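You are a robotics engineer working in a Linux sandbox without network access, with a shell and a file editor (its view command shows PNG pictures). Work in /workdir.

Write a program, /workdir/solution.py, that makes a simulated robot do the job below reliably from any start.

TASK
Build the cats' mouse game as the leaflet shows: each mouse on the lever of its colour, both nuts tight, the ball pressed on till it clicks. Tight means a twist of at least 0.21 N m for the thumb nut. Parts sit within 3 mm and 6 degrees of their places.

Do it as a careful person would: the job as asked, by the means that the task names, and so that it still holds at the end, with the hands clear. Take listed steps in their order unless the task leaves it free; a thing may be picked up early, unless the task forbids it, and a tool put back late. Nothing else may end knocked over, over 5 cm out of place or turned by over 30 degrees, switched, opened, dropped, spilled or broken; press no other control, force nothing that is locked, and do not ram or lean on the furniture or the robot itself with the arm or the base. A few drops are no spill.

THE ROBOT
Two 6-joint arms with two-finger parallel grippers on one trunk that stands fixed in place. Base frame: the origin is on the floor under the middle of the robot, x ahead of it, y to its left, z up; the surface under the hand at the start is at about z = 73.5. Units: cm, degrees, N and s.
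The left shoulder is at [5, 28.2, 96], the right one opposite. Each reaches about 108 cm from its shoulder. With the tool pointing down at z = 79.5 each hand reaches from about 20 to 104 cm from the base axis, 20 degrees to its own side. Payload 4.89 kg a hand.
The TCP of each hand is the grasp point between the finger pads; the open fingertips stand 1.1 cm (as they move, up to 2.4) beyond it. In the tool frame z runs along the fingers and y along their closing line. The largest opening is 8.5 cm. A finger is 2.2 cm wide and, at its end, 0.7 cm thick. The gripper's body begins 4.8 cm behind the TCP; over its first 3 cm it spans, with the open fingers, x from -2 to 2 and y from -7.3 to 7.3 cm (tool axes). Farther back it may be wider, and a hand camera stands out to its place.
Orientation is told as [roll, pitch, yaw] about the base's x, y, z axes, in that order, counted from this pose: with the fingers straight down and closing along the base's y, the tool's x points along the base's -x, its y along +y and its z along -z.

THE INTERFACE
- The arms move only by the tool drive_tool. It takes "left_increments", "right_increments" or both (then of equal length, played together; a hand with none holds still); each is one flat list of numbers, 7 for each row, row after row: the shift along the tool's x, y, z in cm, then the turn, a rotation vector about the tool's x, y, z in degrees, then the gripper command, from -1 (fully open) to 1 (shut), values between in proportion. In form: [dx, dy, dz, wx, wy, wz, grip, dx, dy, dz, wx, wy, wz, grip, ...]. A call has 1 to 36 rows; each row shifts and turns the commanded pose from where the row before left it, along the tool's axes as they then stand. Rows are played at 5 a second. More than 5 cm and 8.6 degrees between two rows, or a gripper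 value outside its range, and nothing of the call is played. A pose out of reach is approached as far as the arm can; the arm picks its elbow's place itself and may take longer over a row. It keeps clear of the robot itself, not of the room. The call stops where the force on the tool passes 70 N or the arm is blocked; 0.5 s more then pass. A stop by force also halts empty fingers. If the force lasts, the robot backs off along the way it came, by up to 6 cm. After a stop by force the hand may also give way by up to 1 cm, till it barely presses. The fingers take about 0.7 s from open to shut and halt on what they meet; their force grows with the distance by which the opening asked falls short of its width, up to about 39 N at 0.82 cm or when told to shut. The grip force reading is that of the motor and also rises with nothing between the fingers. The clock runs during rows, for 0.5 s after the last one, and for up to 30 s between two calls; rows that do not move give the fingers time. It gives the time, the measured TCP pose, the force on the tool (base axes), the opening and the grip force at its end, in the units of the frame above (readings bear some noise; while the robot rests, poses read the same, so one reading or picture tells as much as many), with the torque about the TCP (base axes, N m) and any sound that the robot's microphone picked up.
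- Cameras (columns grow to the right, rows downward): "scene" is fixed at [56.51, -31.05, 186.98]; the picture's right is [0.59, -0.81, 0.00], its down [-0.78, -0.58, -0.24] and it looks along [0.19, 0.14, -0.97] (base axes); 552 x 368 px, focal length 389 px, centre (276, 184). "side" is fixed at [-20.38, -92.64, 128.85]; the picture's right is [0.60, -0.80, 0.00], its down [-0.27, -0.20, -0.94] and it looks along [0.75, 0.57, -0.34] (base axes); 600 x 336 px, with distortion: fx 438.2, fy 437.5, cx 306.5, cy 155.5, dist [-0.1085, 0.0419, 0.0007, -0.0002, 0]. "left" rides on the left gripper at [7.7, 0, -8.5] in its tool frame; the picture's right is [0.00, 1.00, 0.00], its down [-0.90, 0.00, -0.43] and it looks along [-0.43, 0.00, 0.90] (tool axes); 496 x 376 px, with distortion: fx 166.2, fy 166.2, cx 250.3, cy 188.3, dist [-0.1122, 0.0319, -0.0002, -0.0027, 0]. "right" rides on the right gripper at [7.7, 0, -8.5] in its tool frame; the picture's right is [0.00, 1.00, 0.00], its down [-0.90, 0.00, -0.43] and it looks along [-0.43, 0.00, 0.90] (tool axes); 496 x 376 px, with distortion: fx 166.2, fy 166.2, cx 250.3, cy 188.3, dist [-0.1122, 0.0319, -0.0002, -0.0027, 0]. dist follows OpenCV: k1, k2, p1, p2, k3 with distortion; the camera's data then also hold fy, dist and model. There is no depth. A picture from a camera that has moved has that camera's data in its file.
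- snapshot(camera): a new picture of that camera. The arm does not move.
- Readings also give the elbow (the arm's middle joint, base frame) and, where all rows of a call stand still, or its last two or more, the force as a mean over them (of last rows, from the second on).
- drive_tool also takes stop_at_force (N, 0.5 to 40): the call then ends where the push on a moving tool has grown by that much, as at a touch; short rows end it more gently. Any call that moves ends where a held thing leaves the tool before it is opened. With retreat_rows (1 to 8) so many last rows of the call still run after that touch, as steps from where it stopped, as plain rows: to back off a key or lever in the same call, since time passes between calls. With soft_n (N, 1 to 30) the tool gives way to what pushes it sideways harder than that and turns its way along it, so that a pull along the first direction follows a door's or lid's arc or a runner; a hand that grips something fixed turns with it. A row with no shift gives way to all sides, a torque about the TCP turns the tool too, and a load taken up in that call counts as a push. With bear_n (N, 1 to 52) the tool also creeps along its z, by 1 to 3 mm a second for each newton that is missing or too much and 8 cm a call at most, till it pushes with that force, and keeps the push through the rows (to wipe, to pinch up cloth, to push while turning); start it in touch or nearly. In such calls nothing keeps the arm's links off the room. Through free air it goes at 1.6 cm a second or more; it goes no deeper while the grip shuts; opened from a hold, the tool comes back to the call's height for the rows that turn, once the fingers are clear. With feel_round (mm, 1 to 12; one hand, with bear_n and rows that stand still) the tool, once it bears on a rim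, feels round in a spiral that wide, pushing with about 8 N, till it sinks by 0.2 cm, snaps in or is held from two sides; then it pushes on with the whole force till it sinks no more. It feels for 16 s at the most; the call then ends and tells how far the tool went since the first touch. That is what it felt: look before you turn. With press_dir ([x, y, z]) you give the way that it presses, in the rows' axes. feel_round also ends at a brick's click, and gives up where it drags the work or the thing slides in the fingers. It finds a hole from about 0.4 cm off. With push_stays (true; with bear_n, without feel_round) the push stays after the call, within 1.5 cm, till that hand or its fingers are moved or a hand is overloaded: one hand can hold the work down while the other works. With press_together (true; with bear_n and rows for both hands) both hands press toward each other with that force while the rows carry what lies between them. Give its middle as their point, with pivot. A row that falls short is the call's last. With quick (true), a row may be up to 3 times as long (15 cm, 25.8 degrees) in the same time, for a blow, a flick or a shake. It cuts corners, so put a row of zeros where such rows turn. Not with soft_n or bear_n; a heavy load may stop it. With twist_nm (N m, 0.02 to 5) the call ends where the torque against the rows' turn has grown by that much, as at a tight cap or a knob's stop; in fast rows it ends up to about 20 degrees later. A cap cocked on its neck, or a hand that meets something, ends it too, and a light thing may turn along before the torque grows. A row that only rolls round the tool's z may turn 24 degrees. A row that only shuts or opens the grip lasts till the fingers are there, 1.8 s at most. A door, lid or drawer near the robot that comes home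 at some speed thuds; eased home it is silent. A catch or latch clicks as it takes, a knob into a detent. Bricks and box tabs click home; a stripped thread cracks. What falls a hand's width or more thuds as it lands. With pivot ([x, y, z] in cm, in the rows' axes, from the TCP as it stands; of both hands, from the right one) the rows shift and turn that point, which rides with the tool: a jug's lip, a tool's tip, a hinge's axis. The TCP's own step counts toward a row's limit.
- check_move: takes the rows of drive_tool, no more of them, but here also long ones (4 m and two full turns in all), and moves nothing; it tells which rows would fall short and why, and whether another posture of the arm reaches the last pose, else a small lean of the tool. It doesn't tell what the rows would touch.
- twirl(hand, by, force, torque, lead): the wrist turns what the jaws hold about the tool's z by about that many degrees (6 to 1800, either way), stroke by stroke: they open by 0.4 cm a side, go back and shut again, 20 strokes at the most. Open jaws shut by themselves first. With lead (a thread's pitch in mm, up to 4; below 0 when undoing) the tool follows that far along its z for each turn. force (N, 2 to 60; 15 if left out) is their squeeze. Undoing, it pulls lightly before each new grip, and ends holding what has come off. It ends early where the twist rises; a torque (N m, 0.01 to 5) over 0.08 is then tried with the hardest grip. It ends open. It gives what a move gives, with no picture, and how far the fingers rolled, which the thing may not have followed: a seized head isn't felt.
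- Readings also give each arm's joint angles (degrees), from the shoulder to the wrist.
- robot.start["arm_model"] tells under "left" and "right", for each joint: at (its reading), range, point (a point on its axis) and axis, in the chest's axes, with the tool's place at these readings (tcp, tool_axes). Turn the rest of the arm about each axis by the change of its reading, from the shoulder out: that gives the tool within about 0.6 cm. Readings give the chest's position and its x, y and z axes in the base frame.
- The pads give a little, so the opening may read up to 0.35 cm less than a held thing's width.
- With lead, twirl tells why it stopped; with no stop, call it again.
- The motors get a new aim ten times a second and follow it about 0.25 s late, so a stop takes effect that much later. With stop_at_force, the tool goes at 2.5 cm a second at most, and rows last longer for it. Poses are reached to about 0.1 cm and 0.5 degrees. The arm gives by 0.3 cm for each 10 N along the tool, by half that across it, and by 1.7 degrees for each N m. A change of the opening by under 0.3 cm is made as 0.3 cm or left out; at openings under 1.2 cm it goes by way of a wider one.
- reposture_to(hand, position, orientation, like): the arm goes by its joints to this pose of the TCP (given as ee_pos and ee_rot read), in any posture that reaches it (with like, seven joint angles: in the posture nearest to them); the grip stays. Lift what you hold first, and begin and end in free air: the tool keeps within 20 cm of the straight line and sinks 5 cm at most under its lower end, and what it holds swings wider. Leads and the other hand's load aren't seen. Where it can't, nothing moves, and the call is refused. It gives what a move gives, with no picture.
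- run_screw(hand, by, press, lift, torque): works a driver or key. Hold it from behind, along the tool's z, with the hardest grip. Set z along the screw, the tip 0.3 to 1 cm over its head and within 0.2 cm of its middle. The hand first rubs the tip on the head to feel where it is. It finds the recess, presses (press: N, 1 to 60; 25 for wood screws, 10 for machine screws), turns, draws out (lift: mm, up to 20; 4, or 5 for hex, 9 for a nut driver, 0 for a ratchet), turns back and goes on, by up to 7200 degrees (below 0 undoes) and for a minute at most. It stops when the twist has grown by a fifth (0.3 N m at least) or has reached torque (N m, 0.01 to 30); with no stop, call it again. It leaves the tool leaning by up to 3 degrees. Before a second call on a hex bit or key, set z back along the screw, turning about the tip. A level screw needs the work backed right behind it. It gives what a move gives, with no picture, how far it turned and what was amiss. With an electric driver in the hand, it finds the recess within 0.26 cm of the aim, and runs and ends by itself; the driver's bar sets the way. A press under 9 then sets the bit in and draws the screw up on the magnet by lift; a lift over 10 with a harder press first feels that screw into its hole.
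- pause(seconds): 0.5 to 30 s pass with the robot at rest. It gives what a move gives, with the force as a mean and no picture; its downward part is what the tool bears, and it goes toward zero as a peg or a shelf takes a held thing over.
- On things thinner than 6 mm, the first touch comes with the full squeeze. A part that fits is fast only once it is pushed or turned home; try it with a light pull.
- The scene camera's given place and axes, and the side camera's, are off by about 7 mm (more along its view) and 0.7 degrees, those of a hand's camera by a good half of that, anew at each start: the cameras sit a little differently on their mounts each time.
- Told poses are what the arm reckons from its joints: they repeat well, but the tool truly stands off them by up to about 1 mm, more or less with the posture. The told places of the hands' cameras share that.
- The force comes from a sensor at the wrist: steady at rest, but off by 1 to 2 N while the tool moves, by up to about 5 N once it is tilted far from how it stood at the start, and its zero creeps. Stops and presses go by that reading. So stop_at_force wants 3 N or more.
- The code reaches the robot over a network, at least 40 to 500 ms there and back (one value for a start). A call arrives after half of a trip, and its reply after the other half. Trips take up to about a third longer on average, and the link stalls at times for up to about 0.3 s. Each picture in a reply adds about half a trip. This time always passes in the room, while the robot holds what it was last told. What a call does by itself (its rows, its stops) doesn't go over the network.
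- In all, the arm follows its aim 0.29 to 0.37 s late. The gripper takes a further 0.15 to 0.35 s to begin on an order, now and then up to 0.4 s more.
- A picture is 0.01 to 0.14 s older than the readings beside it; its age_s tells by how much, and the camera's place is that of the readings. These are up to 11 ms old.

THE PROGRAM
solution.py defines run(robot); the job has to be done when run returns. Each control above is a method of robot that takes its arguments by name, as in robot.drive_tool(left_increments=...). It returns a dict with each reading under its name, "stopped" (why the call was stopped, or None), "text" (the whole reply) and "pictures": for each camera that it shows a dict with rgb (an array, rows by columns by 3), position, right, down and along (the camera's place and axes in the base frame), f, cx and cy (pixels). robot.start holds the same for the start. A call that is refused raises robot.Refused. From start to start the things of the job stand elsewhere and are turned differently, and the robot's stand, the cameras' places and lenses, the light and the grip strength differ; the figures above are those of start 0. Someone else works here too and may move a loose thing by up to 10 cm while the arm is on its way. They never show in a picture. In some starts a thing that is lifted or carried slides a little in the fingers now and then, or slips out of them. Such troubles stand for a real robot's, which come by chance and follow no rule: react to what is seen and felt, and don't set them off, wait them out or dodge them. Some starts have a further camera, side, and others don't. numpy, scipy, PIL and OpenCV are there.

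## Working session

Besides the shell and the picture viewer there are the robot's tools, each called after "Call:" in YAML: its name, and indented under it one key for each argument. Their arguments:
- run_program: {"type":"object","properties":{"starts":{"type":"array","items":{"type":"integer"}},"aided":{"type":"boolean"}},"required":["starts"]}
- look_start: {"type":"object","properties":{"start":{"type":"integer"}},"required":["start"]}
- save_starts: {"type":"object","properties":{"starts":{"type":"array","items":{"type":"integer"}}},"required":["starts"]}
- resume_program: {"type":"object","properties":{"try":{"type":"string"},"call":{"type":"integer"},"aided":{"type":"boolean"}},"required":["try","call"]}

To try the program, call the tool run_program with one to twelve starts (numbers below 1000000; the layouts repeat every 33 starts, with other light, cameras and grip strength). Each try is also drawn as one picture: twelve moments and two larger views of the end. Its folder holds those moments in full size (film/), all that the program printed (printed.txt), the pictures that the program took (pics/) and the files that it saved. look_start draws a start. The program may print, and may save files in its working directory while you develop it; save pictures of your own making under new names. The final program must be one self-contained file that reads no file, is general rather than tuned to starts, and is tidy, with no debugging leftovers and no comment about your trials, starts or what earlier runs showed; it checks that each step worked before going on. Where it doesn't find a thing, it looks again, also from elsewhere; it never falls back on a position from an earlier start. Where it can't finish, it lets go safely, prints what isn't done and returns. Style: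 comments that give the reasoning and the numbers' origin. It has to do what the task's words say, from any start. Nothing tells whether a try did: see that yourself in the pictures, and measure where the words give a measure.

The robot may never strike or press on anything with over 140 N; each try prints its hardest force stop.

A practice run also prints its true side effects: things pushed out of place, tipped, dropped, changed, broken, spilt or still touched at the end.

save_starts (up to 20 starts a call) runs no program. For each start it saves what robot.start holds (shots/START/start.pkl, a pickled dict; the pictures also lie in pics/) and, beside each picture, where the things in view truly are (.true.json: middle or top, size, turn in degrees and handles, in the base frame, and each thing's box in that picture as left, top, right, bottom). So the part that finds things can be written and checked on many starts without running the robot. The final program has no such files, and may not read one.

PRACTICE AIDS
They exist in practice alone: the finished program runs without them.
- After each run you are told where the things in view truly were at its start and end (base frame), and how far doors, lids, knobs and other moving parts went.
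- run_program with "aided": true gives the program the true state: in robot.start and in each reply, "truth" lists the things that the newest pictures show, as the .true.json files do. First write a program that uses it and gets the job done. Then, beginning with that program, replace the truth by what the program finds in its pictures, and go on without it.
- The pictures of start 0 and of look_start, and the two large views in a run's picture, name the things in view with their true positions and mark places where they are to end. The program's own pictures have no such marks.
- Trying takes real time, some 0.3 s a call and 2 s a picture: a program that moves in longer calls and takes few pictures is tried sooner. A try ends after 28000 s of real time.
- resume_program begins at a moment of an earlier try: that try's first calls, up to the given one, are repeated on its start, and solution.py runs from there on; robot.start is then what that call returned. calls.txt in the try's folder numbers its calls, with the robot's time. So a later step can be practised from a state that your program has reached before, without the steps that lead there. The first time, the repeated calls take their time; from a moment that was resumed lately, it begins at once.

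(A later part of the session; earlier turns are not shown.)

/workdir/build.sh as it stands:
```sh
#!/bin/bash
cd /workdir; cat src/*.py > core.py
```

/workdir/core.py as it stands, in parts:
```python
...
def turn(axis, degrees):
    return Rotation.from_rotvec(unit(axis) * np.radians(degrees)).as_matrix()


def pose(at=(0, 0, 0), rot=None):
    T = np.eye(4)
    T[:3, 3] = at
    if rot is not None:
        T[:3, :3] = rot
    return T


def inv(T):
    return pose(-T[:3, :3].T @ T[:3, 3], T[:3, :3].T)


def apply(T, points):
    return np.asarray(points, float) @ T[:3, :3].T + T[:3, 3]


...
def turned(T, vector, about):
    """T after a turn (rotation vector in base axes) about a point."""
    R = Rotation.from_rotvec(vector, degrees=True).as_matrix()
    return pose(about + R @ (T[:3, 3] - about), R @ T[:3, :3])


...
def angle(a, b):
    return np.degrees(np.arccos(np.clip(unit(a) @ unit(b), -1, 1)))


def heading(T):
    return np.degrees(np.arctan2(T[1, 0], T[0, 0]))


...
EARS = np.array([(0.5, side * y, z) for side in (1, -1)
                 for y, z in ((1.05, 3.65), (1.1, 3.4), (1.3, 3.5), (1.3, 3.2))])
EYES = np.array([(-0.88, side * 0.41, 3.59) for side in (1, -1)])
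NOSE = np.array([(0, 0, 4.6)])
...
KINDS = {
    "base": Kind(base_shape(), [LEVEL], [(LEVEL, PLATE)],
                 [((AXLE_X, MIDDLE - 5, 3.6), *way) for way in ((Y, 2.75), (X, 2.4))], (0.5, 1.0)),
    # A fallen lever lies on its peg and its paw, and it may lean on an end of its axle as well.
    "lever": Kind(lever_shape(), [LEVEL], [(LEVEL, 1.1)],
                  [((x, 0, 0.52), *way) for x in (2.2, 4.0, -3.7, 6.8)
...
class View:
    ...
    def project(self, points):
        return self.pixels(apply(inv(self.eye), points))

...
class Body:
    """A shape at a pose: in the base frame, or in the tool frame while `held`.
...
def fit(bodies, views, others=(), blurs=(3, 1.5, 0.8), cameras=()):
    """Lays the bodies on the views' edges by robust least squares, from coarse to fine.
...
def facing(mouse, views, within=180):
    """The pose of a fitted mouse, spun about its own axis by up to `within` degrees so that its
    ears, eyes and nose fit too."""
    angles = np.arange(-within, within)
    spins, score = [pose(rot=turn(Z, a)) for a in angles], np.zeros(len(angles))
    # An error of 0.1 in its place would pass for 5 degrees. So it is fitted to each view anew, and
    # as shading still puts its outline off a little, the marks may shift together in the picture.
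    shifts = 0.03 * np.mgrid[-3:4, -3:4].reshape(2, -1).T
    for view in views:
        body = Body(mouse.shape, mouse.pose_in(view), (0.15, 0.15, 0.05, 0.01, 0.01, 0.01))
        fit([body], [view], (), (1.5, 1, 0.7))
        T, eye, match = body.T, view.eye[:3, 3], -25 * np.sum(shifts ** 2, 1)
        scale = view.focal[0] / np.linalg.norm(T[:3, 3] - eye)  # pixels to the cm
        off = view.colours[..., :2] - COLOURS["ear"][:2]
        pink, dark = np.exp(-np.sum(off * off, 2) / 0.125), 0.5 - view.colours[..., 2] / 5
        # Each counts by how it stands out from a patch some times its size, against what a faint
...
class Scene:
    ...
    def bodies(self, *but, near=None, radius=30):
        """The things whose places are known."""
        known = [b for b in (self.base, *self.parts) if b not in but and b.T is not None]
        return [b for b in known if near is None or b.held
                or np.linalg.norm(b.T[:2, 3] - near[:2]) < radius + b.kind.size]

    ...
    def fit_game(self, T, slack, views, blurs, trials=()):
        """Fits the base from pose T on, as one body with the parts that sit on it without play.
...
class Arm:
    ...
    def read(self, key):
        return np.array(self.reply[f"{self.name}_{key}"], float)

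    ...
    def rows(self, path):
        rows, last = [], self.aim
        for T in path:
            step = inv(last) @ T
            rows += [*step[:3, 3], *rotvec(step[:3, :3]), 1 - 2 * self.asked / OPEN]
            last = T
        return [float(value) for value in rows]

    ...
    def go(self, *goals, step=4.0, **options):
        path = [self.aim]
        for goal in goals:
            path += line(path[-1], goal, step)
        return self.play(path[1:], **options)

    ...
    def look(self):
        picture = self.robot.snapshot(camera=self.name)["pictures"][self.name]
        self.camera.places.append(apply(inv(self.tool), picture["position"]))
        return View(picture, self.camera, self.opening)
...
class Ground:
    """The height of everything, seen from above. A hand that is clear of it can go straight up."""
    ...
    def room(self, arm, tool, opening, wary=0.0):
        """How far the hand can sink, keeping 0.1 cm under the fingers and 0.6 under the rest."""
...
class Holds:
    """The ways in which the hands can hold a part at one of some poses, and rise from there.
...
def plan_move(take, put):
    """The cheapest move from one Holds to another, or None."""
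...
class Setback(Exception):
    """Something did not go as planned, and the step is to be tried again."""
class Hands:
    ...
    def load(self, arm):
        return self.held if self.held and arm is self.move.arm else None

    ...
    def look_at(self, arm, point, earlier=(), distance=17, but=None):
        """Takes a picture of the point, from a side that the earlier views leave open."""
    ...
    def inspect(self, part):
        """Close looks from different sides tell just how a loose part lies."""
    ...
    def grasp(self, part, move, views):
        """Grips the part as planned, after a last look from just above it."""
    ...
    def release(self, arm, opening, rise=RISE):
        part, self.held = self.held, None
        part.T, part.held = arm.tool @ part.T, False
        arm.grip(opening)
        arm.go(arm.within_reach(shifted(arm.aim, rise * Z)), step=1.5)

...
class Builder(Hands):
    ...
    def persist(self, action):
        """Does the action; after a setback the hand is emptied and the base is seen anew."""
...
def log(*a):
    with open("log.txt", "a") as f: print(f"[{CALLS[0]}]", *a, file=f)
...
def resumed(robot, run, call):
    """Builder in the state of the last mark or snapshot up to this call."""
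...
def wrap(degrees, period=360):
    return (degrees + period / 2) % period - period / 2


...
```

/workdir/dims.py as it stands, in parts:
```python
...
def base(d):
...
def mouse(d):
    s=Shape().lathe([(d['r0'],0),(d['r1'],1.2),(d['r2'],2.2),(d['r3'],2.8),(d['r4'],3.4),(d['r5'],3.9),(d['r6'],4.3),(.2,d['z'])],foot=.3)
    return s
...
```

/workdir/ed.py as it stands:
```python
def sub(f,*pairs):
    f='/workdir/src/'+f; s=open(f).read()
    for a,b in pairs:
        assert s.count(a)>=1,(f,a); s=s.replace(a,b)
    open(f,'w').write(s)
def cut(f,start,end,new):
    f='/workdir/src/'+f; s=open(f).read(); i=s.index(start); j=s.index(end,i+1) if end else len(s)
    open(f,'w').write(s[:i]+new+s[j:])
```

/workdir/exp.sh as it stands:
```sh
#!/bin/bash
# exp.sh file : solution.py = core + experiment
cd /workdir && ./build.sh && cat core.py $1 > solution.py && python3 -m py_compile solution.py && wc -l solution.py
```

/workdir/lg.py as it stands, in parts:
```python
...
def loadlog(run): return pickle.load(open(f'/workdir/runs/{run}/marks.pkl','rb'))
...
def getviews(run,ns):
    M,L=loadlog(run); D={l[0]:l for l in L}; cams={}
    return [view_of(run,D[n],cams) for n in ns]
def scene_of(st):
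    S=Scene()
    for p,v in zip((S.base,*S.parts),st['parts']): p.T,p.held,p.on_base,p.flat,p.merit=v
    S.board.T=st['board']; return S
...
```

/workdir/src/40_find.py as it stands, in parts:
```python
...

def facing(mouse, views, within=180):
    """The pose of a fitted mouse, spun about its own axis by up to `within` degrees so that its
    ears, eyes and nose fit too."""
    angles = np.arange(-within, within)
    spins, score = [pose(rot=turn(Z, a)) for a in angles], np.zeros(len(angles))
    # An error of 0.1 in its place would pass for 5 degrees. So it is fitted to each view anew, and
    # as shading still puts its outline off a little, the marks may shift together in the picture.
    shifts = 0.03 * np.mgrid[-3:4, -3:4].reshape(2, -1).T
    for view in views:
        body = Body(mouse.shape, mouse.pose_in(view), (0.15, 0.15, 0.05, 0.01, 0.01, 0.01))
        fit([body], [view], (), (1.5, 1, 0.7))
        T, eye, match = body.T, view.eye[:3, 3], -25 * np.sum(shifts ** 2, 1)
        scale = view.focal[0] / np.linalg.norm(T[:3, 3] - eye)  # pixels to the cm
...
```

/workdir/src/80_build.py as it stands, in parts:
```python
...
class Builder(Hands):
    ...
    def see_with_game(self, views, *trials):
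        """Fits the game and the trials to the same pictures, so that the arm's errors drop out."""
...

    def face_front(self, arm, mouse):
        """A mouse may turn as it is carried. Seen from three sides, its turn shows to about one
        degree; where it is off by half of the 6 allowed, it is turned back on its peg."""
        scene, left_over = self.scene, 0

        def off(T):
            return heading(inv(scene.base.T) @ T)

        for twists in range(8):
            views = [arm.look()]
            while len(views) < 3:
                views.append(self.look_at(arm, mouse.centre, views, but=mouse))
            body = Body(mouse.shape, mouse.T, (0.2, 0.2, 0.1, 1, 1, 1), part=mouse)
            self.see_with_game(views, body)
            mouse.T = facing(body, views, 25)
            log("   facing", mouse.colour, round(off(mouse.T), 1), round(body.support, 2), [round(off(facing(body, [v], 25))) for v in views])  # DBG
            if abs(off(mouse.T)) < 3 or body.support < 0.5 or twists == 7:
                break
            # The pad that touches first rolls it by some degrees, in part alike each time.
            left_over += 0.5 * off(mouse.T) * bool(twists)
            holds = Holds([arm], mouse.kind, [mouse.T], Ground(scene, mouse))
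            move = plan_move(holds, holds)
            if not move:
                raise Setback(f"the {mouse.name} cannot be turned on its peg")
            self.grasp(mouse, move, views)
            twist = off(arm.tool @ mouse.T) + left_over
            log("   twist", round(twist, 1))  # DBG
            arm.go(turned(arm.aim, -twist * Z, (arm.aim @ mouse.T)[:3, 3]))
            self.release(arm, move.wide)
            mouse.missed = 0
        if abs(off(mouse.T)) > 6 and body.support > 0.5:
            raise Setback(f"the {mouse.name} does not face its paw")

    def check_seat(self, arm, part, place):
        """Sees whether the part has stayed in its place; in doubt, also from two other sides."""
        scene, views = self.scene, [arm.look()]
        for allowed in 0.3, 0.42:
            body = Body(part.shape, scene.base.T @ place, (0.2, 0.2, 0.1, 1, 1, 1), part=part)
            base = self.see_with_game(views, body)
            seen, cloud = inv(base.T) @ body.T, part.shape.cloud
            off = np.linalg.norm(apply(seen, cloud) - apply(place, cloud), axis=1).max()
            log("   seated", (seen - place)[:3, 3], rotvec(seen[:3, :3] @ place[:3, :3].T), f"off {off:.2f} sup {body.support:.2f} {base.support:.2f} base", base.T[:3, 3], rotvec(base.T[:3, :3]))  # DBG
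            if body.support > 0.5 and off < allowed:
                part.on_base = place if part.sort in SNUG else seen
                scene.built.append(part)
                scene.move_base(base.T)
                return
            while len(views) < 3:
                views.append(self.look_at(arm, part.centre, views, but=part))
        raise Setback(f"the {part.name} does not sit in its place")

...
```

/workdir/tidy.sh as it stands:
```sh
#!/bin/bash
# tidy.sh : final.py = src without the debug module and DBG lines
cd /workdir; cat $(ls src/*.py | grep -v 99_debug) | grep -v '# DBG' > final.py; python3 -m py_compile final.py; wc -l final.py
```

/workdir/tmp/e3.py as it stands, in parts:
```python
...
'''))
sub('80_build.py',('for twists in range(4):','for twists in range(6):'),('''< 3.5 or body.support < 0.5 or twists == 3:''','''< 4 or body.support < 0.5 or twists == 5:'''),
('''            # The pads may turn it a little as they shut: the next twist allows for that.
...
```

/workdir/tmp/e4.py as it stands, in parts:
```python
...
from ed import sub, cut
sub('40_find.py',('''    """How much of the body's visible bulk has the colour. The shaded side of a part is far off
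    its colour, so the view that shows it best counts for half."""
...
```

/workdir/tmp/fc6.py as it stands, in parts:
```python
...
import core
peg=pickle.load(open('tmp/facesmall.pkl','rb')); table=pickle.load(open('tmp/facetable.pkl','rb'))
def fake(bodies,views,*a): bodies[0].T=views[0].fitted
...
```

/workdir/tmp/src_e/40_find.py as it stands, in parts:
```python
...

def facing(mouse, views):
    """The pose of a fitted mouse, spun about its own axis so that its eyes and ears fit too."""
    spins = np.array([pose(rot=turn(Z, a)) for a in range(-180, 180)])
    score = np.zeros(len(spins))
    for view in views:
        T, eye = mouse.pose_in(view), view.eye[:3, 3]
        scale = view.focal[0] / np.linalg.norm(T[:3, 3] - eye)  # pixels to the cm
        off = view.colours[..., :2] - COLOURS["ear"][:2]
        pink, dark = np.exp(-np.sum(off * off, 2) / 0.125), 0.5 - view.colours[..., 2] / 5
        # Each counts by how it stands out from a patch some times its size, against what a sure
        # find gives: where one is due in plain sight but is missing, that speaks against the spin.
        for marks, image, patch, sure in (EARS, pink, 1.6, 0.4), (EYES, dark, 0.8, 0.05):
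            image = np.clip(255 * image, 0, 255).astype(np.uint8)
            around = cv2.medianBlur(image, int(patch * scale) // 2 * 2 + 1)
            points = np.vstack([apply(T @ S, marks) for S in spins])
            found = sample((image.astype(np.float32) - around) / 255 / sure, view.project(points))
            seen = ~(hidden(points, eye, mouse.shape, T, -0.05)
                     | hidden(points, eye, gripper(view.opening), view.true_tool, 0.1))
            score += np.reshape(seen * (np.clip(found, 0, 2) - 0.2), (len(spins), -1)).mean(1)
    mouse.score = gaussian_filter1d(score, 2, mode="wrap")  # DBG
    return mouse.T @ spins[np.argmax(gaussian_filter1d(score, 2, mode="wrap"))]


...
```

View /workdir/tmp/mice.png

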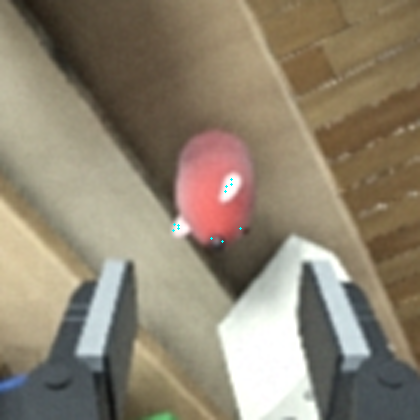

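```bash
cd /workdir; python3 - <<'EOF'
from ed import *
sub('40_find.py',('''def facing(mouse, views, within=180):
    """The pose of a fitted mouse, spun about its own axis by up to `within` degrees so that its
    ears, eyes and nose fit too."""
    angles = np.arange(-within, within)
''','''def facing(mouse, views):
    """The pose of a fitted mouse, spun about its axis so that its ears, eyes and nose fit too."""
    angles = np.arange(-180, 180)
'''))
cut('80_build.py','    def face_front(','    def check_seat(','''    def face_front(self, arm, mouse):
        """A mouse may turn as it is carried. Seen from three sides, its turn shows to about one
        degree; where it is off by half of the 6 allowed, it is turned back on its peg."""
        scene, rolled, expected = self.scene, 0, None

        def off(T):
            return heading(inv(scene.base.T) @ T)

        for twists in range(11):
            views = [arm.look()]
            while len(views) < 3:
                views.append(self.look_at(arm, mouse.centre, views, but=mouse))
            body = Body(mouse.shape, mouse.T, (0.2, 0.2, 0.1, 1, 1, 1), part=mouse)
            self.see_with_game(views, body)
            mouse.T = facing(body, views)
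            log("   facing", mouse.colour, round(off(mouse.T), 1), round(body.support, 2), [round(off(facing(body, [v]))) for v in views])  # DBG
            if abs(off(mouse.T)) < 3 or body.support < 0.5 or twists == 10:
                break
            # The pad that touches first rolls it by some degrees, in part alike each time.
            if expected is not None:
                rolled += 0.5 * np.clip(off(mouse.T) - expected, -8, 8)
            # Over 30 degrees, the fingers stay near where they were found to have room.
            twist = np.clip(off(mouse.T) + rolled, -30, 30)
            move = plan_move(*(Holds([arm], mouse.kind, [T], Ground(scene, mouse))
                               for T in (mouse.T, mouse.T @ pose(rot=turn(Z, -twist)))))
            if not move:
                raise Setback(f"the {mouse.name} cannot be turned on its peg")
            expected = off(mouse.T) + rolled - twist
            self.grasp(mouse, move, views)
            log("   twist", round(twist, 1), "rolled", round(rolled, 1))  # DBG
            arm.go(turned(arm.aim, -twist * Z, (arm.aim @ mouse.T)[:3, 3]))
            self.release(arm, move.release)
            mouse.missed = 0
        if abs(off(mouse.T)) > 6 and body.support > 0.5:
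            raise Setback(f"the {mouse.name} does not face its paw")

''')
EOF
./build.sh; sed -n 222,300p src/80_build.py; grep -n "def heading" -A4 src/*.py
```

```text
            log("   press", force, arm.tool[:3, 3] - top[:3, 3], arm.read("ft_force"), arm.reply.get("heard"))  # DBG
            if arm.clicked or arm.tool[2, 3] < top[2, 3] - 0.8:
                break
        arm.go(shifted(top, 3 * Z), step=1)
        arm.grip(OPEN)
        if not any(either.clicked for either in self.arms):  # no other part makes that sound
            raise Setback("the ball did not click")

    def prepare(self, part, step):
        """Returns the move that takes the part to its seat. Where none does so from where it is,
        as it leans, lies or is too far off, it is first stood on a better spot."""
        scene = self.scene
        for _ in range(5):
            views, take = self.holds_on(part)
            ground = Ground(scene, part)
            put = Holds(self.arms, part.kind, [scene.base.T @ pose(step.at)], ground,
                        step.entry + HOVER, coaxial=step.sort == "nut")
            move = plan_move(take, put) if part.flat and part.lean < 5 else None
            log("plan", part.name, part.centre, f"merit {part.merit:.2f} lean {part.lean:.0f} flat {part.flat}", move and round(move.cost, 1))  # DBG
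            if move:
                return move, views
            move = plan_rest(scene, ground, part, take, put)
            if not move:
                raise Setback(f"there is no way to bring the {part.name} to its place")
            self.shift(part, move, views)
        raise Setback(f"the {part.name} does not come to stand upright")

    def fell_in(self, part, step):
        """Whether a part that got away right over its seat, or is missing, is in that seat."""
        scene, seat = self.scene, self.scene.base.T @ pose(step.at)
        point, before = apply(seat, part.kind.middle), part.T
        if (part.name != f"{step.colour} {step.sort}" or part.sort in ("mouse", "nut")
                or before is not None and np.linalg.norm((part.centre - point)[:2]) > 2):
            return False
        arm, part.T = self.nearest(point), seat
        views = [self.look_at(arm, point, but=part)]
        if part.sort == "ball":  # it may sit anywhere on its pin, and has yet to be pressed
            views.append(self.look_at(arm, point, views, but=part))
            merit = scene.judge(part, shifted(seat, 0.5 * Z), views)[1]
        else:
            merit = scene.judge(part, seat, views, (0.2, 0.2, 0.1, 1, 1, 1))[1]
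        log("fell in?", part.name, merit)  # DBG
        if merit > 0.5:
            with suppress(Setback):
                if part.sort == "ball":
                    self.press_on(arm, seat)
                self.check_seat(arm, part, pose(step.at))
        elif before is None:
            part.T = None
        return part in scene.built

    def screwed_on(self, part, step, views):
        """Tightens a nut that a setback has left on its stud; returns whether it was one."""
        scene, seat = self.scene, self.scene.base.T @ pose(step.at)
        *beside, height = apply(inv(seat), part.T[:3, 3])
        # Up to 1 over its seat it has taken the thread, higher it lies loose; as that is seen only
        # to a mm or two, every third attempt goes by the opposite.
        if (not part.sort == step.sort == "nut" or np.hypot(*beside) > 0.5 or part.lean > 10
                or (height < 1) != (self.attempt % 3 > 0)):
            return False
        part.T, part.flat = pose(part.T[:3, 3]), True
        holds = Holds(self.arms, part.kind, [part.T], Ground(scene, part), coaxial=True)
        move = plan_move(holds, holds)
        if not move:
            return False
        self.grasp(part, move, views)
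        part.missed, spin = 0, pose(rot=turn(Z, -angles_of(seat @ move.grip)[2]))
        self.tighten(move.arm, seat @ spin @ move.grip)
        self.check_seat(move.arm, part, pose(step.at) @ spin)
        return True

    def build_next(self):
        scene = self.scene
        mark("step", self, step=STEPS[len(scene.built)])  # DBG
        for part in scene.parts:
            if part.astray:
                step = STEPS[len(scene.built)]
                done = self.fell_in(part, step) or self.screwed_on(part, step, self.inspect(part))
                if not done and scene.over_base(part.centre, 1):
src/10_geometry.py:75:def heading(T):
src/10_geometry.py-76-    return np.degrees(np.arctan2(T[1, 0], T[0, 0]))
src/10_geometry.py-77-
src/10_geometry.py-78-
src/10_geometry.py-79-def swing(a, b):
```

```bash
cd /workdir; cat > exp/twist2.py <<'EOF'
@guarded
def run(robot):
    global heading
    b, st = resumed(robot, '051_start107', 222)
    scene, arm, plain = b.scene, b.arms[1], heading
    mouse = next(p for p in scene.parts if p.name == "red mouse")
    def truth(name):
        r = b.robot.snapshot(camera=arm.name)
        return [(t["name"], t["yaw"]) for t in r["truth"] if t["name"] in (name, "beech base")]
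    front = Builder.face_front
    for err in 70, 0:
        heading = lambda T: wrap(plain(T) - err)
        scene.built.remove(mouse)
        b.face_front(arm, mouse)
        scene.built.append(mouse)
        log("RES", err, truth("red mouse"))
    heading = plain
    take = Builder.seat
    for err in -40, 5, -7:
        def seat(self, arm, part, step, spin):
            part.T = part.T @ pose(rot=turn(Z, err)); take(self, arm, part, step, spin)
            log("RES", err, truth(part.name))
        Builder.seat = seat
        b.persist(b.build_next)
EOF
./exp.sh exp/twist2.py
```

```text
2566 solution.py
```

Call:
resume_program:
  try: "051_start107"
  call: 222
  aided: true

```text
start 107: the program ran to its end; ended at 1311 s after 339 calls; force stops 0; side effects: none; picture: runs/054_start107/film.png
truly, at the start (base frame, cm): beech base middle [88.7, -18.0, 83.8], turned -90.0 degrees; red lever middle [91.0, 13.8, 75.7], turned -90.0 degrees; red mouse middle [78.2, -39.4, 76.6], turned -171.0 degrees; yellow lever middle [91.0, 6.3, 75.7], turned -90.0 degrees; yellow mouse middle [74.7, 14.3, 76.6], turned -157.0 degrees; green lever middle [91.0, -42.3, 75.7], turned -90.0 degrees; green mouse middle [77.2, -51.6, 76.6], turned 178.0 degrees; blue lever middle [91.0, -49.8, 75.7], turned -90.0 degrees; blue mouse middle [78.2, 6.3, 76.6], turned -90.0 degrees; keeper bar middle [80.4, 21.1, 75.0], turned -179.0 degrees; back wall middle [97.4, -60.5, 77.1], turned -30.0 degrees; side block middle [63.4, -4.8, 76.2], turned -124.0 degrees; side block middle [63.5, 18.2, 76.2], turned -4.0 degrees; cheese lid middle [72.1, -18.6, 75.0], turned -90.0 degrees; beige sisal drum middle [79.8, 27.7, 76.3], turned 90.0 degrees; teal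 sisal drum middle [64.6, -40.9, 76.0], turned -32.0 degrees
truly, at the end (base frame, cm): beech base middle [81.7, -18.2, 83.8], turned -89.0 degrees; red lever middle [79.9, -6.3, 78.6], turned -89.0 degrees; red mouse middle [86.0, -6.2, 80.7], turned -88.0 degrees; yellow lever middle [79.9, -11.1, 78.6], turned -89.0 degrees; yellow mouse middle [86.0, -10.9, 80.7], turned -86.0 degrees; green lever middle [80.0, -16.2, 78.6], turned -90.0 degrees; green mouse middle [86.1, -16.2, 80.7], turned -90.0 degrees; blue lever middle [80.0, -21.1, 78.6], turned -89.0 degrees; blue mouse middle [86.2, -21.0, 80.7], turned -88.0 degrees; keeper bar middle [78.7, -13.8, 79.7], turned 90.0 degrees; back wall middle [97.4, -60.5, 77.1], turned -30.0 degrees; side block middle [63.4, -4.8, 76.2], turned -124.0 degrees; side block middle [63.5, 18.2, 76.2], turned -4.0 degrees; cheese lid middle [77.9, -72.0, 74.1], turned -180.0 degrees; beige sisal drum middle [79.8, 27.7, 76.3], turned 90.0 degrees; teal sisal drum middle [64.5, -40.9, 76.0], turned -32.0 degrees
```

```bash
cd /workdir; cp tmp/final_i.py solution.py; cat runs/054_start107/printed.txt | head; grep "facing\|twist\|RES\|SETBACK\|seated\|take" runs/054_start107/log.txt | cut -c1-150
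```

```text
[227]    facing red -71.1 0.73 [-70, -70, -76]
[230] take red mouse right angles [ 0.19 -4.02 74.94] shift [-0.03 -0.04 -0.01] 1.0deg merit 0.76
[233]    twist -30.0 rolled 0
[241]    facing red -40.7 0.72 [-40, -18, -164]
[244] take red mouse right angles [-0.46  0.29 75.34] shift [0.   0.01 0.01] 1.0deg merit 0.80
[247]    twist -30.0 rolled 0.2
[255]    facing red -14.2 0.75 [-13, -23, -14]
[258] take red mouse right angles [-0.66 -4.68 70.84] shift [0.   0.03 0.02] 0.1deg merit 0.86
[261]    twist -15.9 rolled -1.7
[269]    facing red -0.0 0.76 [1, -3, -1]
[270] RES 70 [('beech base', -90.0), ('red mouse', -19.0)]
[275]    facing red 69.9 0.73 [69, 67, 73]
[278] take red mouse right angles [  0.03  -4.4  101.05] shift [-0.02  0.01  0.01] 1.0deg merit 0.85
[281]    twist 30.0 rolled 0
[289]    facing red 44.9 0.7 [45, 46, 43]
[292] take red mouse right angles [  0.04  -4.03 105.02] shift [-0.03  0.01  0.02] 0.0deg merit 0.90
[295]    twist 30.0 rolled 2.5
[303]    facing red 21.3 0.7 [12, 23, 21]
[306] take red mouse right angles [ 0.32 -4.46 97.27] shift [-0.03  0.01  0.  ] 1.0deg merit 0.80
[309]    twist 25.7 rolled 4.4
[317]    facing red -5.5 0.74 [-7, -4, -6]
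[320] take red mouse right angles [-0.26 -3.96 71.58] shift [-0.04 -0.03 -0.01] 2.0deg merit 0.86
[323]    twist -3.8 rolled 1.7
[331]    facing red -7.6 0.6 [15, 67, -8]
[334] take red mouse right angles [ 1.92 -2.71 82.47] shift [-0.01 -0.02  0.01] 0.1deg merit 0.78
[337]    twist -9.7 rolled -2.1
[345]    facing red 0.2 0.58 [29, -1, 0]
[346] RES 0 [('beech base', -90.0), ('red mouse', -88.0)]
[357] take yellow mouse right angles [-0.18  0.08  9.  ] shift [-0.1   0.04  0.01] 0.2deg merit 0.94
[375]    facing yellow 40.0 0.67 [40, 40, 34]
[378] take yellow mouse right angles [ -0.37   0.69 100.17] shift [-0.02  0.02  0.03] 0.2deg merit 0.94
[381]    twist 30.0 rolled 0
[389]    facing yellow 8.1 0.78 [8, 8, 9]
[392] take yellow mouse right angles [-0.04  0.8  83.21] shift [-0.    0.03  0.02] 0.0deg merit 0.90
[395]    twist 7.1 rolled -1.0
[403]    facing yellow 4.1 0.79 [3, 6, 3]
[406] take yellow mouse right angles [ 0.16  0.95 79.28] shift [-0.01  0.02  0.02] 0.0deg merit 0.90
[409]    twist 5.2 rolled 1.1
[417]    facing yellow -4.0 0.77 [-4, -3, -5]
[420] take yellow mouse right angles [-0.28  0.66 71.2 ] shift [-0.02  0.03  0.02] 0.0deg merit 0.89
[423]    twist -4.8 rolled -0.9
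[431]    facing yellow -4.2 0.75 [-5, -2, -3]
[434] take yellow mouse right angles [-0.56  0.75 71.  ] shift [-0.03  0.04  0.03] 0.1deg merit 0.93
[437]    twist -7.1 rolled -3.0
[445]    facing yellow -6.3 0.76 [-5, -4, -7]
[448] take yellow mouse right angles [-0.13  0.34 69.93] shift [-0.01  0.04  0.01] 1.0deg merit 0.96
[451]    twist -12.4 rolled -6.1
[459]    facing yellow 8.2 0.77 [10, 9, 6]
[462] take yellow mouse right angles [ 0.28  0.22 83.49] shift [0.01 0.02 0.02] 0.1deg merit 0.87
[465]    twist 6.2 rolled -2.1
[473]    facing yellow 1.9 0.76 [5, 2, 0]
[474]    seated [-0.06  0.24  0.17] [ 0.14 -0.42  0.14] off 0.31 sup 0.85 0.67 base [ 81.45 -18.15  74.36] [0.43 0.11 0.13]
[478]    seated [-0.06  0.26  0.12] [ 0.12 -1.1  -0.13] off 0.31 sup 0.76 0.69 base [ 81.53 -18.14  74.47] [-0.1   0.21  0.25]
[479] RES -40 [('beech base', -89.0), ('yellow mouse', -86.0)]
[486] take green mouse right angles [ -0.37  -0.08 -17.  ] shift [ 0.   -0.02  0.02] 1.0deg merit 0.91
[502]    facing green -6.0 0.76 [-120, -6, -8]
[505] take green mouse right angles [-0.44  1.15 69.28] shift [-0.01  0.03  0.02] 0.1deg merit 0.84
[508]    twist -6.0 rolled 0
[516]    facing green -1.2 0.77 [-97, 0, -1]
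[517]    seated [-0.02 -0.11 -0.03] [-0.8   0.31 -0.12] off 0.12 sup 0.93 0.61 base [ 81.61 -18.09  74.5 ] [-0.03 -0.06  0.4 ]
[518] RES 5 [('beech base', -89.0), ('green mouse', -90.0)]
[529] take blue mouse right angles [-0.04  0.06 74.  ] shift [-0.09  0.02 -0.  ] 2.0deg merit 0.83
[545]    facing blue 6.8 0.67 [6, 7, 8]
[548] take blue mouse right angles [ 0.6   1.17 81.1 ] shift [0.   0.01 0.02] 1.0deg merit 0.79
[551]    twist 6.8 rolled 0
[559]    facing blue 1.8 0.69 [-134, 4, 1]
[560]    seated [-0.08  0.11  0.02] [-0.96  0.05 -0.17] off 0.21 sup 0.93 0.67 base [ 81.64 -18.08  74.49] [-0.01 -0.07  0.35]
[561] RES -7 [('beech base', -89.0), ('blue mouse', -88.0)]
```

```bash
cd /workdir; cat > tmp/fc7.py <<'EOF'
import sys; sys.path.insert(0,'/workdir')
from lg import *
run='054_start107'; M,L=loadlog(run); D={l[0]:l for l in L}; rows=[]
for n,name in (331,'red mouse'),(345,'red mouse'),(502,'green mouse'),(559,'blue mouse'):
    ns=[k for k in range(n-6,n+1) if k in D and D[k][1]=='snapshot'][-3:]
    V=getviews(run,ns); st=V[-1].state; S=scene_of(st); S.built[:]=[S.parts[k] for k in st['built']]
    mo=[p for p in S.parts if p.name==name][0]
    if mo in S.built: S.built.remove(mo)
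    body=Body(mo.shape,mo.T,(0.2,0.2,0.1,1,1,1),part=mo)
    game=S.fit_game(S.base.T,(0.3,0.3,0.08,0.2,0.2,1),V,(4,2,1,0.6),[body])
    F=facing(body,V); t=[t for t in V[-1].truth if t['name']==name][0]
    print(n,ns,round(heading(F),1),t['yaw']+90,F[:3,3],t['centre'],body.support)
    ims=[]
    for v in V:
        b=Body(mo.shape,F,(0.15,0.15,0.05,.01,.01,.01)); fit([b],[v],(),(1.5,1,.7)); print('   ',b.T[:3,3]-F[:3,3],round(b.support,2))
        c=v.project(apply(b.T,(0,0,3.2))); x,y=(c-30).astype(int); s=4
        im=cv2.resize(v.rgb[y:y+60,x:x+60],None,fx=s,fy=s,interpolation=cv2.INTER_CUBIC).copy()
        for P in (EARS,EYES,NOSE):
            for p in v.project(apply(b.T,P)): cv2.circle(im,tuple(np.round((p-(x,y)+.5)*s-.5).astype(int)),1,(0,255,255),-1)
        ims.append(im)
    rows.append(np.hstack(ims))
cv2.imwrite('tmp/mice.png',np.vstack([np.hstack(rows[i:i+2]) for i in range(0,len(rows),2)])[:,:,::-1])
EOF
python3 tmp/fc7.py
```

```text
331 [327, 329, 331] -7.4 -4.0 [85.94 -6.21 78.31] [86.1, -6.2, 80.7] 0.6005488710793193
    [-0.02 -0.02 -0.  ] 0.73
    [-0.13 -0.06  0.04] 0.73
    [ 0.08 -0.04  0.06] 0.7
345 [341, 343, 345] 0.4 2.0 [85.91 -6.15 78.3 ] [86.1, -6.2, 80.7] 0.5828144428443737
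    [ 0.01 -0.15 -0.03] 0.7
    [-0.06 -0.05  0.03] 0.65
    [0.18 0.09 0.08] 0.75
502 [498, 500, 502] -5.7 -5.0 [ 86.1  -16.23  78.52] [86.2, -16.2, 80.7] 0.7588320456169382
    [0.   0.04 0.03] 0.82
    [-0.05  0.02  0.04] 0.74
    [-0.   -0.01  0.  ] 0.93
559 [555, 557, 559] 1.0 2.0 [ 86.07 -20.93  78.54] [86.2, -21.0, 80.7] 0.6940326974975001
    [0.01 0.05 0.03] 0.63
    [-0.01  0.02  0.01] 0.76
    [-0.02 -0.01  0.  ] 0.95
```

View /workdir/tmp/mice.png

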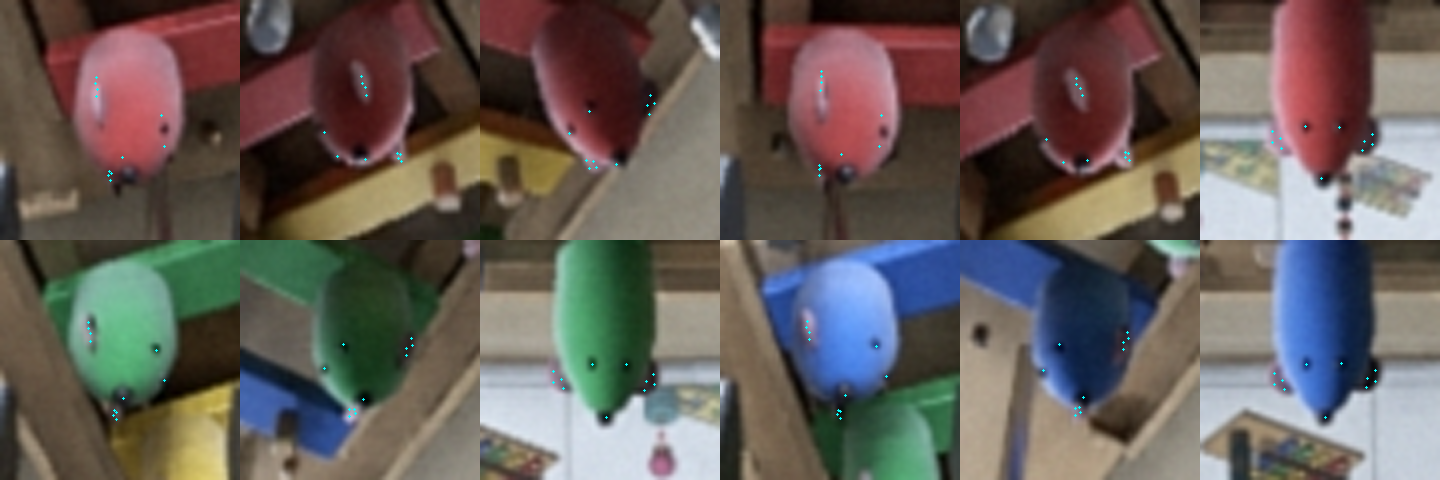

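```bash
cd /workdir; cat > tmp/fc8.py <<'EOF'
import sys,re; sys.path.insert(0,'/workdir')
from lg import *
def small(v,T):
    b=Body(KINDS['mouse'].shape,T,(0.15,0.15,0.05,.01,.01,.01)); fit([b],[v],(),(1.5,1,.7))
    c=v.project(apply(b.T,(0,0,3.2))); x,y=np.maximum((c-60).astype(int),0)
    v.colours=v.colours[y:y+120,x:x+120].copy(); v.rgb=v.rgb[y:y+120,x:x+120].copy(); v.centre=v.centre-(x,y); v.tones=v.clear=v.state=v.truth=None
    return v,b.T
run='054_start107'; M,L=loadlog(run); D={l[0]:l for l in L}; out=[]
for m in re.finditer(r'\[(\d+)\]    facing (\w+)',open(f'runs/{run}/log.txt').read()):
    n,name=int(m[1]),m[2]+' mouse'
    ns=[k for k in range(n-6,n+1) if k in D and D[k][1]=='snapshot'][-3:]
    V=getviews(run,ns); st=V[-1].state; S=scene_of(st); S.built[:]=[S.parts[k] for k in st['built']]
    mo=[p for p in S.parts if p.name==name][0]
    if mo in S.built: S.built.remove(mo)
    body=Body(mo.shape,mo.T,(0.2,0.2,0.1,1,1,1),part=mo)
    game=S.fit_game(S.base.T,(0.3,0.3,0.08,0.2,0.2,1),V,(4,2,1,0.6),[body])
    t=[t for t in V[-1].truth if t['name']==name][0]
    T=body.T@pose(rot=turn(Z,t['yaw']+90-heading(body.T)))
    print(n,name,t['yaw'],t['tilt'],'fit lean',round(angle(body.T[:3,2],Z),1),round(body.support,2),round(game.support,2),round(heading(facing(body,V))-heading(T),1))
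    out.append((run,name,0,0,T,[small(v,T) for v in V]))
pickle.dump(out,open('tmp/face054.pkl','wb'))
EOF
python3 tmp/fc8.py
```

```text
227 red mouse -89.0 0 fit lean 1.2 0.73 0.67 -2.0
241 red mouse -60.0 0 fit lean 0.5 0.72 0.7 -0.7
255 red mouse -33.0 0 fit lean 0.8 0.75 0.69 -1.2
269 red mouse -19.0 0 fit lean 0.6 0.76 0.7 -0.9
275 red mouse -19.0 0 fit lean 0.6 0.73 0.69 -0.9
289 red mouse -43.0 0 fit lean 0.9 0.7 0.71 -2.0
303 red mouse -67.0 0 fit lean 0.7 0.7 0.69 -1.7
317 red mouse -93.0 0 fit lean 1.3 0.74 0.7 -2.4
331 red mouse -94.0 0 fit lean 3.2 0.6 0.71 -3.5
345 red mouse -88.0 0 fit lean 2.2 0.58 0.69 -1.6
375 yellow mouse -51.0 0 fit lean 0.9 0.67 0.7 1.2
389 yellow mouse -81.0 0 fit lean 0.8 0.78 0.7 -0.8
403 yellow mouse -85.0 0 fit lean 1.0 0.79 0.7 -0.7
417 yellow mouse -94.0 0 fit lean 0.7 0.77 0.68 0.2
431 yellow mouse -93.0 0 fit lean 1.0 0.75 0.7 -1.0
445 yellow mouse -94.0 0 fit lean 0.3 0.76 0.72 -2.1
459 yellow mouse -79.0 0 fit lean 0.3 0.77 0.7 -2.5
473 yellow mouse -86.0 0 fit lean 0.2 0.76 0.72 -1.8
502 green mouse -95.0 0 fit lean 1.2 0.76 0.68 -0.7
516 green mouse -90.0 0 fit lean 1.2 0.77 0.66 -0.9
545 blue mouse -82.0 0 fit lean 1.2 0.67 0.69 -0.9
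559 blue mouse -88.0 0 fit lean 1.2 0.69 0.68 -1.0
```

```bash
cd /workdir; python3 - <<'EOF'
from ed import *
sub('80_build.py',('''            body = Body(mouse.shape, mouse.T, (0.2, 0.2, 0.1, 1, 1, 1), part=mouse)
            self.see_with_game(views, body)
            mouse.T = facing''','''            upright = pose(mouse.T[:3, 3], scene.base.T[:3, :3])
            body = Body(mouse.shape, upright, (0.2, 0.2, 0.1, 0.2, 0.2, 1), part=mouse)
            self.see_with_game(views, body)
            mouse.T = facing'''))
EOF
./build.sh; sed -i 's/body=Body(mo.shape,mo.T,(0.2,0.2,0.1,1,1,1),part=mo)/body=Body(mo.shape,pose(mo.T[:3,3],S.base.T[:3,:3]),(0.2,0.2,0.1,.2,.2,1),part=mo)/' tmp/fc8.py; python3 tmp/fc8.py
cat > tmp/fc9.py <<'EOF'
import sys,time; sys.path.insert(0,'/workdir')
from lg import *
import core,inspect
sets=[pickle.load(open(f'tmp/{f}.pkl','rb')) for f in ('facesmall','facetable','face054')]
def fake(bodies,views,*a): bodies[0].T=views[0].fitted
core.fit=fake
src=inspect.getsource(core.facing)
for grid,pen in ('0.03 * np.mgrid[-3:4, -3:4]','-25'),('0.03 * np.mgrid[-5:6, -5:6]','-25'),('0.03 * np.mgrid[-5:6, -5:6]','-10'),('0.04 * np.mgrid[-4:5, -4:5]','-15'):
    exec(src.replace('0.03 * np.mgrid[-3:4, -3:4]',grid).replace('-25 *',pen+' *'),core.__dict__)
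    out=[]
    for S in sets:
        e=[]
        for c in S:
            for v,T in c[5]: v.fitted=T
            e.append(heading(inv(c[4])@core.facing(Body(KINDS['mouse'].shape,c[4]),[v for v,_ in c[5]])))
        e=np.round(e); g=abs(e)<15; out.append(f'{e[g].mean():.2f}±{e[g].std():.2f} max {abs(e[g]).max()} bad {(~g).sum()}')
    print(grid,pen,*out,sep=' | ',flush=True)
EOF
python3 tmp/fc9.py
```

```text
227 red mouse -89.0 0 fit lean 0.3 0.72 0.67 -2.0
241 red mouse -60.0 0 fit lean 0.1 0.72 0.7 -0.9
255 red mouse -33.0 0 fit lean 0.1 0.72 0.69 -1.0
269 red mouse -19.0 0 fit lean 0.2 0.77 0.7 -1.0
275 red mouse -19.0 0 fit lean 0.1 0.72 0.69 -0.9
289 red mouse -43.0 0 fit lean 0.2 0.69 0.71 -1.9
303 red mouse -67.0 0 fit lean 0.2 0.69 0.69 -1.0
317 red mouse -93.0 0 fit lean 0.2 0.7 0.7 -2.0
331 red mouse -94.0 0 fit lean 0.1 0.58 0.71 -0.9
345 red mouse -88.0 0 fit lean 0.1 0.75 0.69 -0.9
375 yellow mouse -51.0 0 fit lean 0.5 0.67 0.7 1.2
389 yellow mouse -81.0 0 fit lean 0.4 0.78 0.7 -0.8
403 yellow mouse -85.0 0 fit lean 0.3 0.77 0.7 -0.9
417 yellow mouse -94.0 0 fit lean 0.2 0.78 0.69 0.1
431 yellow mouse -93.0 0 fit lean 0.2 0.75 0.7 -0.9
445 yellow mouse -94.0 0 fit lean 0.1 0.75 0.72 -1.8
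459 yellow mouse -79.0 0 fit lean 0.2 0.78 0.7 -2.8
473 yellow mouse -86.0 0 fit lean 0.2 0.76 0.72 -1.8
502 green mouse -95.0 0 fit lean 0.6 0.77 0.68 -0.7
516 green mouse -90.0 0 fit lean 0.4 0.76 0.66 0.2
545 blue mouse -82.0 0 fit lean 0.5 0.67 0.69 -0.8
559 blue mouse -88.0 0 fit lean 0.4 0.69 0.68 0.3
0.03 * np.mgrid[-3:4, -3:4] | -25 | 0.02±0.76 max 2.0 bad 0 | 0.06±1.20 max 4.0 bad 1 | -0.86±0.76 max 2.0 bad 0
0.03 * np.mgrid[-5:6, -5:6] | -25 | 0.14±0.77 max 2.0 bad 0 | 0.11±1.22 max 4.0 bad 1 | -0.91±0.85 max 3.0 bad 0
0.03 * np.mgrid[-5:6, -5:6] | -10 | 0.17±0.74 max 2.0 bad 0 | 0.31±1.29 max 5.0 bad 1 | -0.82±0.78 max 2.0 bad 0
0.04 * np.mgrid[-4:5, -4:5] | -15 | 0.17±0.78 max 2.0 bad 0 | 0.28±1.26 max 4.0 bad 1 | -0.91±0.67 max 2.0 bad 0
```

```bash
cd /workdir; ls runs/052_start109 runs/052_start109/* | head -40; tail -5 runs/052_start109/printed.txt; grep -h "seated" runs/051_*/log.txt | wc -l; python3 - <<'EOF'
import re,glob,collections,numpy as np
d=collections.defaultdict(list)
for f in glob.glob('/workdir/runs/051_*/log.txt'):
    for blk in open(f).read().split('===== step ')[1:]:
        s=re.findall(r'seated \[(.*?)\] \[(.*?)\]',blk)
        if s: d[blk.split("'")[1]].append(list(map(float,s[-1][0].split()+s[-1][1].split())))
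np.set_printoptions(precision=2,suppress=True)
for k,v in d.items(): v=np.array(v); print(k,len(v),v.mean(0),v.std(0),abs(v).max(0))
EOF
```

```text
runs/052_start109/calls.txt
runs/052_start109/film.png
runs/052_start109/printed.txt
runs/052_start109/solution.py

runs/052_start109:
calls.txt
film
film.png
pics
printed.txt
solution.py

runs/052_start109/film:
00_0s.png
01_43s.png
02_116s.png
03_170s.png
04_241s.png
05_335s.png
06_469s.png
07_656s.png
08_908s.png
09_1146s.png
10_1362s.png
11_1587s.png

runs/052_start109/pics:
000_left.json
000_left.png
000_right.json
000_right.png
000_scene.json
000_scene.png
000_side.json
000_side.png
003_left.json
003_left.png
006_left.json
006_left.png
Setback: the yellow lever is not where it was.
The game is built.
218
lever 40 [ 0.   -0.01  0.02 -0.05 -0.62 -0.08] [0.03 0.04 0.04 0.41 0.31 0.21] [0.07 0.09 0.12 1.25 1.18 0.53]
keeper 10 [ 0.01  0.01 -0.04  0.37 -0.11  0.02] [0.03 0.06 0.06 0.2  0.15 0.13] [0.06 0.11 0.14 0.69 0.35 0.29]
mouse 40 [ 0.01 -0.05  0.02 -0.34 -0.13 -0.01] [0.07 0.11 0.08 0.63 0.53 0.09] [0.2  0.29 0.23 1.36 1.6  0.25]
block 20 [-0.01  0.    0.12 -0.18 -0.05 -0.03] [0.05 0.07 0.04 0.31 0.41 0.3 ] [0.09 0.16 0.21 0.84 1.11 0.55]
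wall 10 [-0.03 -0.03  0.05  0.02 -0.3  -0.08] [0.07 0.06 0.1  0.23 0.63 0.18] [0.12 0.15 0.21 0.42 1.28 0.41]
lid 10 [-0.01 -0.04  0.11  0.21 -0.36  0.04] [0.05 0.04 0.05 0.18 0.17 0.15] [0.12 0.11 0.21 0.54 0.66 0.31]
nut 20 [-0.03  0.04  0.04  0.22 -0.04  0.  ] [0.03 0.03 0.05 0.21 0.24 0.07] [0.08 0.09 0.13 0.64 0.59 0.16]
drum 40 [-0.02  0.01  0.06 -0.06 -0.06 -0.01] [0.07 0.06 0.06 0.37 0.31 0.08] [0.14 0.24 0.19 1.56 1.23 0.21]
ball 10 [-0.02  0.01 -0.02  0.03 -0.37 -0.05] [0.05 0.02 0.06 0.11 0.25 0.04] [0.11 0.04 0.11 0.18 0.91 0.13]
```

```bash
cd /workdir; ./tidy.sh; awk 'length>100' final.py; python3 tmp/unused.py; diff tmp/final_i.py final.py; cp final.py solution.py; cp final.py tmp/final_j.py; rm -rf tmp/src_j; cp -r src tmp/src_j
```

```text
2405 final.py
def run
undefined set()
284c284
< # Points on a mouse's ears and eyes. It looks along -x, at the paw of its lever.
---
> # Points in a mouse's ears, eyes and nose. It looks along -x, at the paw of its lever.
287a288
> NOSE = np.array([(0, 0, 4.6)])
761,764c762,764
< def facing(mouse, views, within=180):
<     """The pose of a fitted mouse, spun about its own axis by up to `within` degrees so that its
<     eyes and ears fit too."""
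<     angles = np.arange(-within, within)
---
> def facing(mouse, views):
>     """The pose of a fitted mouse, spun about its axis so that its ears, eyes and nose fit too."""
>     angles = np.arange(-180, 180)
765a766,768
>     # An error of 0.1 in its place would pass for 5 degrees. So it is fitted to each view anew, and
>     # as shading still puts its outline off a little, the marks may shift together in the picture.
>     shifts = 0.03 * np.mgrid[-3:4, -3:4].reshape(2, -1).T
767d769
<         # An error of 0.1 in its place would pass for 5 degrees, so it is fitted to each view anew.
770c772
<         T, eye = body.T, view.eye[:3, 3]
---
>         T, eye, match = body.T, view.eye[:3, 3], -25 * np.sum(shifts ** 2, 1)
774c776
<         # Each counts by how it stands out from a patch some times its size, against what a sure
---
>         # Each counts by how it stands out from a patch some times its size, against what a faint
776c778,780
<         for marks, image, patch, sure in (EARS, pink, 1.6, 0.4), (EYES, dark, 0.8, 0.05):
---
>         for marks, depth, image, patch, faint in ((EARS, 0.05, pink, 1.6, 0.2),
>                                                   (EYES, 0.05, dark, 0.8, 0.05),
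>                                                   (NOSE, 0.25, dark, 1.2, 0.1)):
780,781c784,786
<             found = sample((image.astype(np.float32) - around) / 255 / sure, view.project(points))
<             seen = ~(hidden(points, eye, mouse.shape, T, -0.05)
---
>             found = sample((image.astype(np.float32) - around) / 255 / faint,
>                            view.project(points)[:, None] + scale * shifts)
>             seen = ~(hidden(points, eye, mouse.shape, T, -depth)
783c788,790
<             score += np.reshape(seen * (np.clip(found, 0, 2) - 0.2), (len(spins), -1)).mean(1)
---
>             found = seen[:, None] * (np.clip(found, 0, 4) - 0.3)
>             match = match + found.reshape(len(spins), len(marks), -1).mean(1)
>         score += match.max(1)
2300,2302c2307,2309
<         """A mouse may turn as it is carried. Seen from three sides, its turn shows to about 1.5
<         degrees; where that may be near the 6 allowed, it is turned back on its peg."""
<         scene, left_over = self.scene, 0
---
>         """A mouse may turn as it is carried. Seen from three sides, its turn shows to about one
>         degree; where it is off by half of the 6 allowed, it is turned back on its peg."""
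>         scene, rolled, expected = self.scene, 0, None
2307c2314
<         for twists in range(6):
---
>         for twists in range(11):
2311c2318,2319
<             body = Body(mouse.shape, mouse.T, (0.2, 0.2, 0.1, 1, 1, 1), part=mouse)
---
>             upright = pose(mouse.T[:3, 3], scene.base.T[:3, :3])
>             body = Body(mouse.shape, upright, (0.2, 0.2, 0.1, 0.2, 0.2, 1), part=mouse)
2313,2314c2321,2322
<             mouse.T = facing(body, views, 25)
<             if abs(off(mouse.T)) < 4 or body.support < 0.5 or twists == 5:
---
>             mouse.T = facing(body, views)
>             if abs(off(mouse.T)) < 3 or body.support < 0.5 or twists == 10:
2316,2319c2324,2330
<             # The pads turn it by some degrees as they shut, in part alike each time.
<             left_over += 0.6 * off(mouse.T) * bool(twists)
<             holds = Holds([arm], mouse.kind, [mouse.T], Ground(scene, mouse))
<             move = plan_move(holds, holds)
---
>             # The pad that touches first rolls it by some degrees, in part alike each time.
>             if expected is not None:
>                 rolled += 0.5 * np.clip(off(mouse.T) - expected, -8, 8)
>             # Over 30 degrees, the fingers stay near where they were found to have room.
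>             twist = np.clip(off(mouse.T) + rolled, -30, 30)
>             move = plan_move(*(Holds([arm], mouse.kind, [T], Ground(scene, mouse))
>                                for T in (mouse.T, mouse.T @ pose(rot=turn(Z, -twist)))))
2321a2333
>             expected = off(mouse.T) + rolled - twist
2323d2334
<             twist = off(arm.tool @ mouse.T) + left_over
2325c2336
<             self.release(arm, move.wide)
---
>             self.release(arm, move.release)
```

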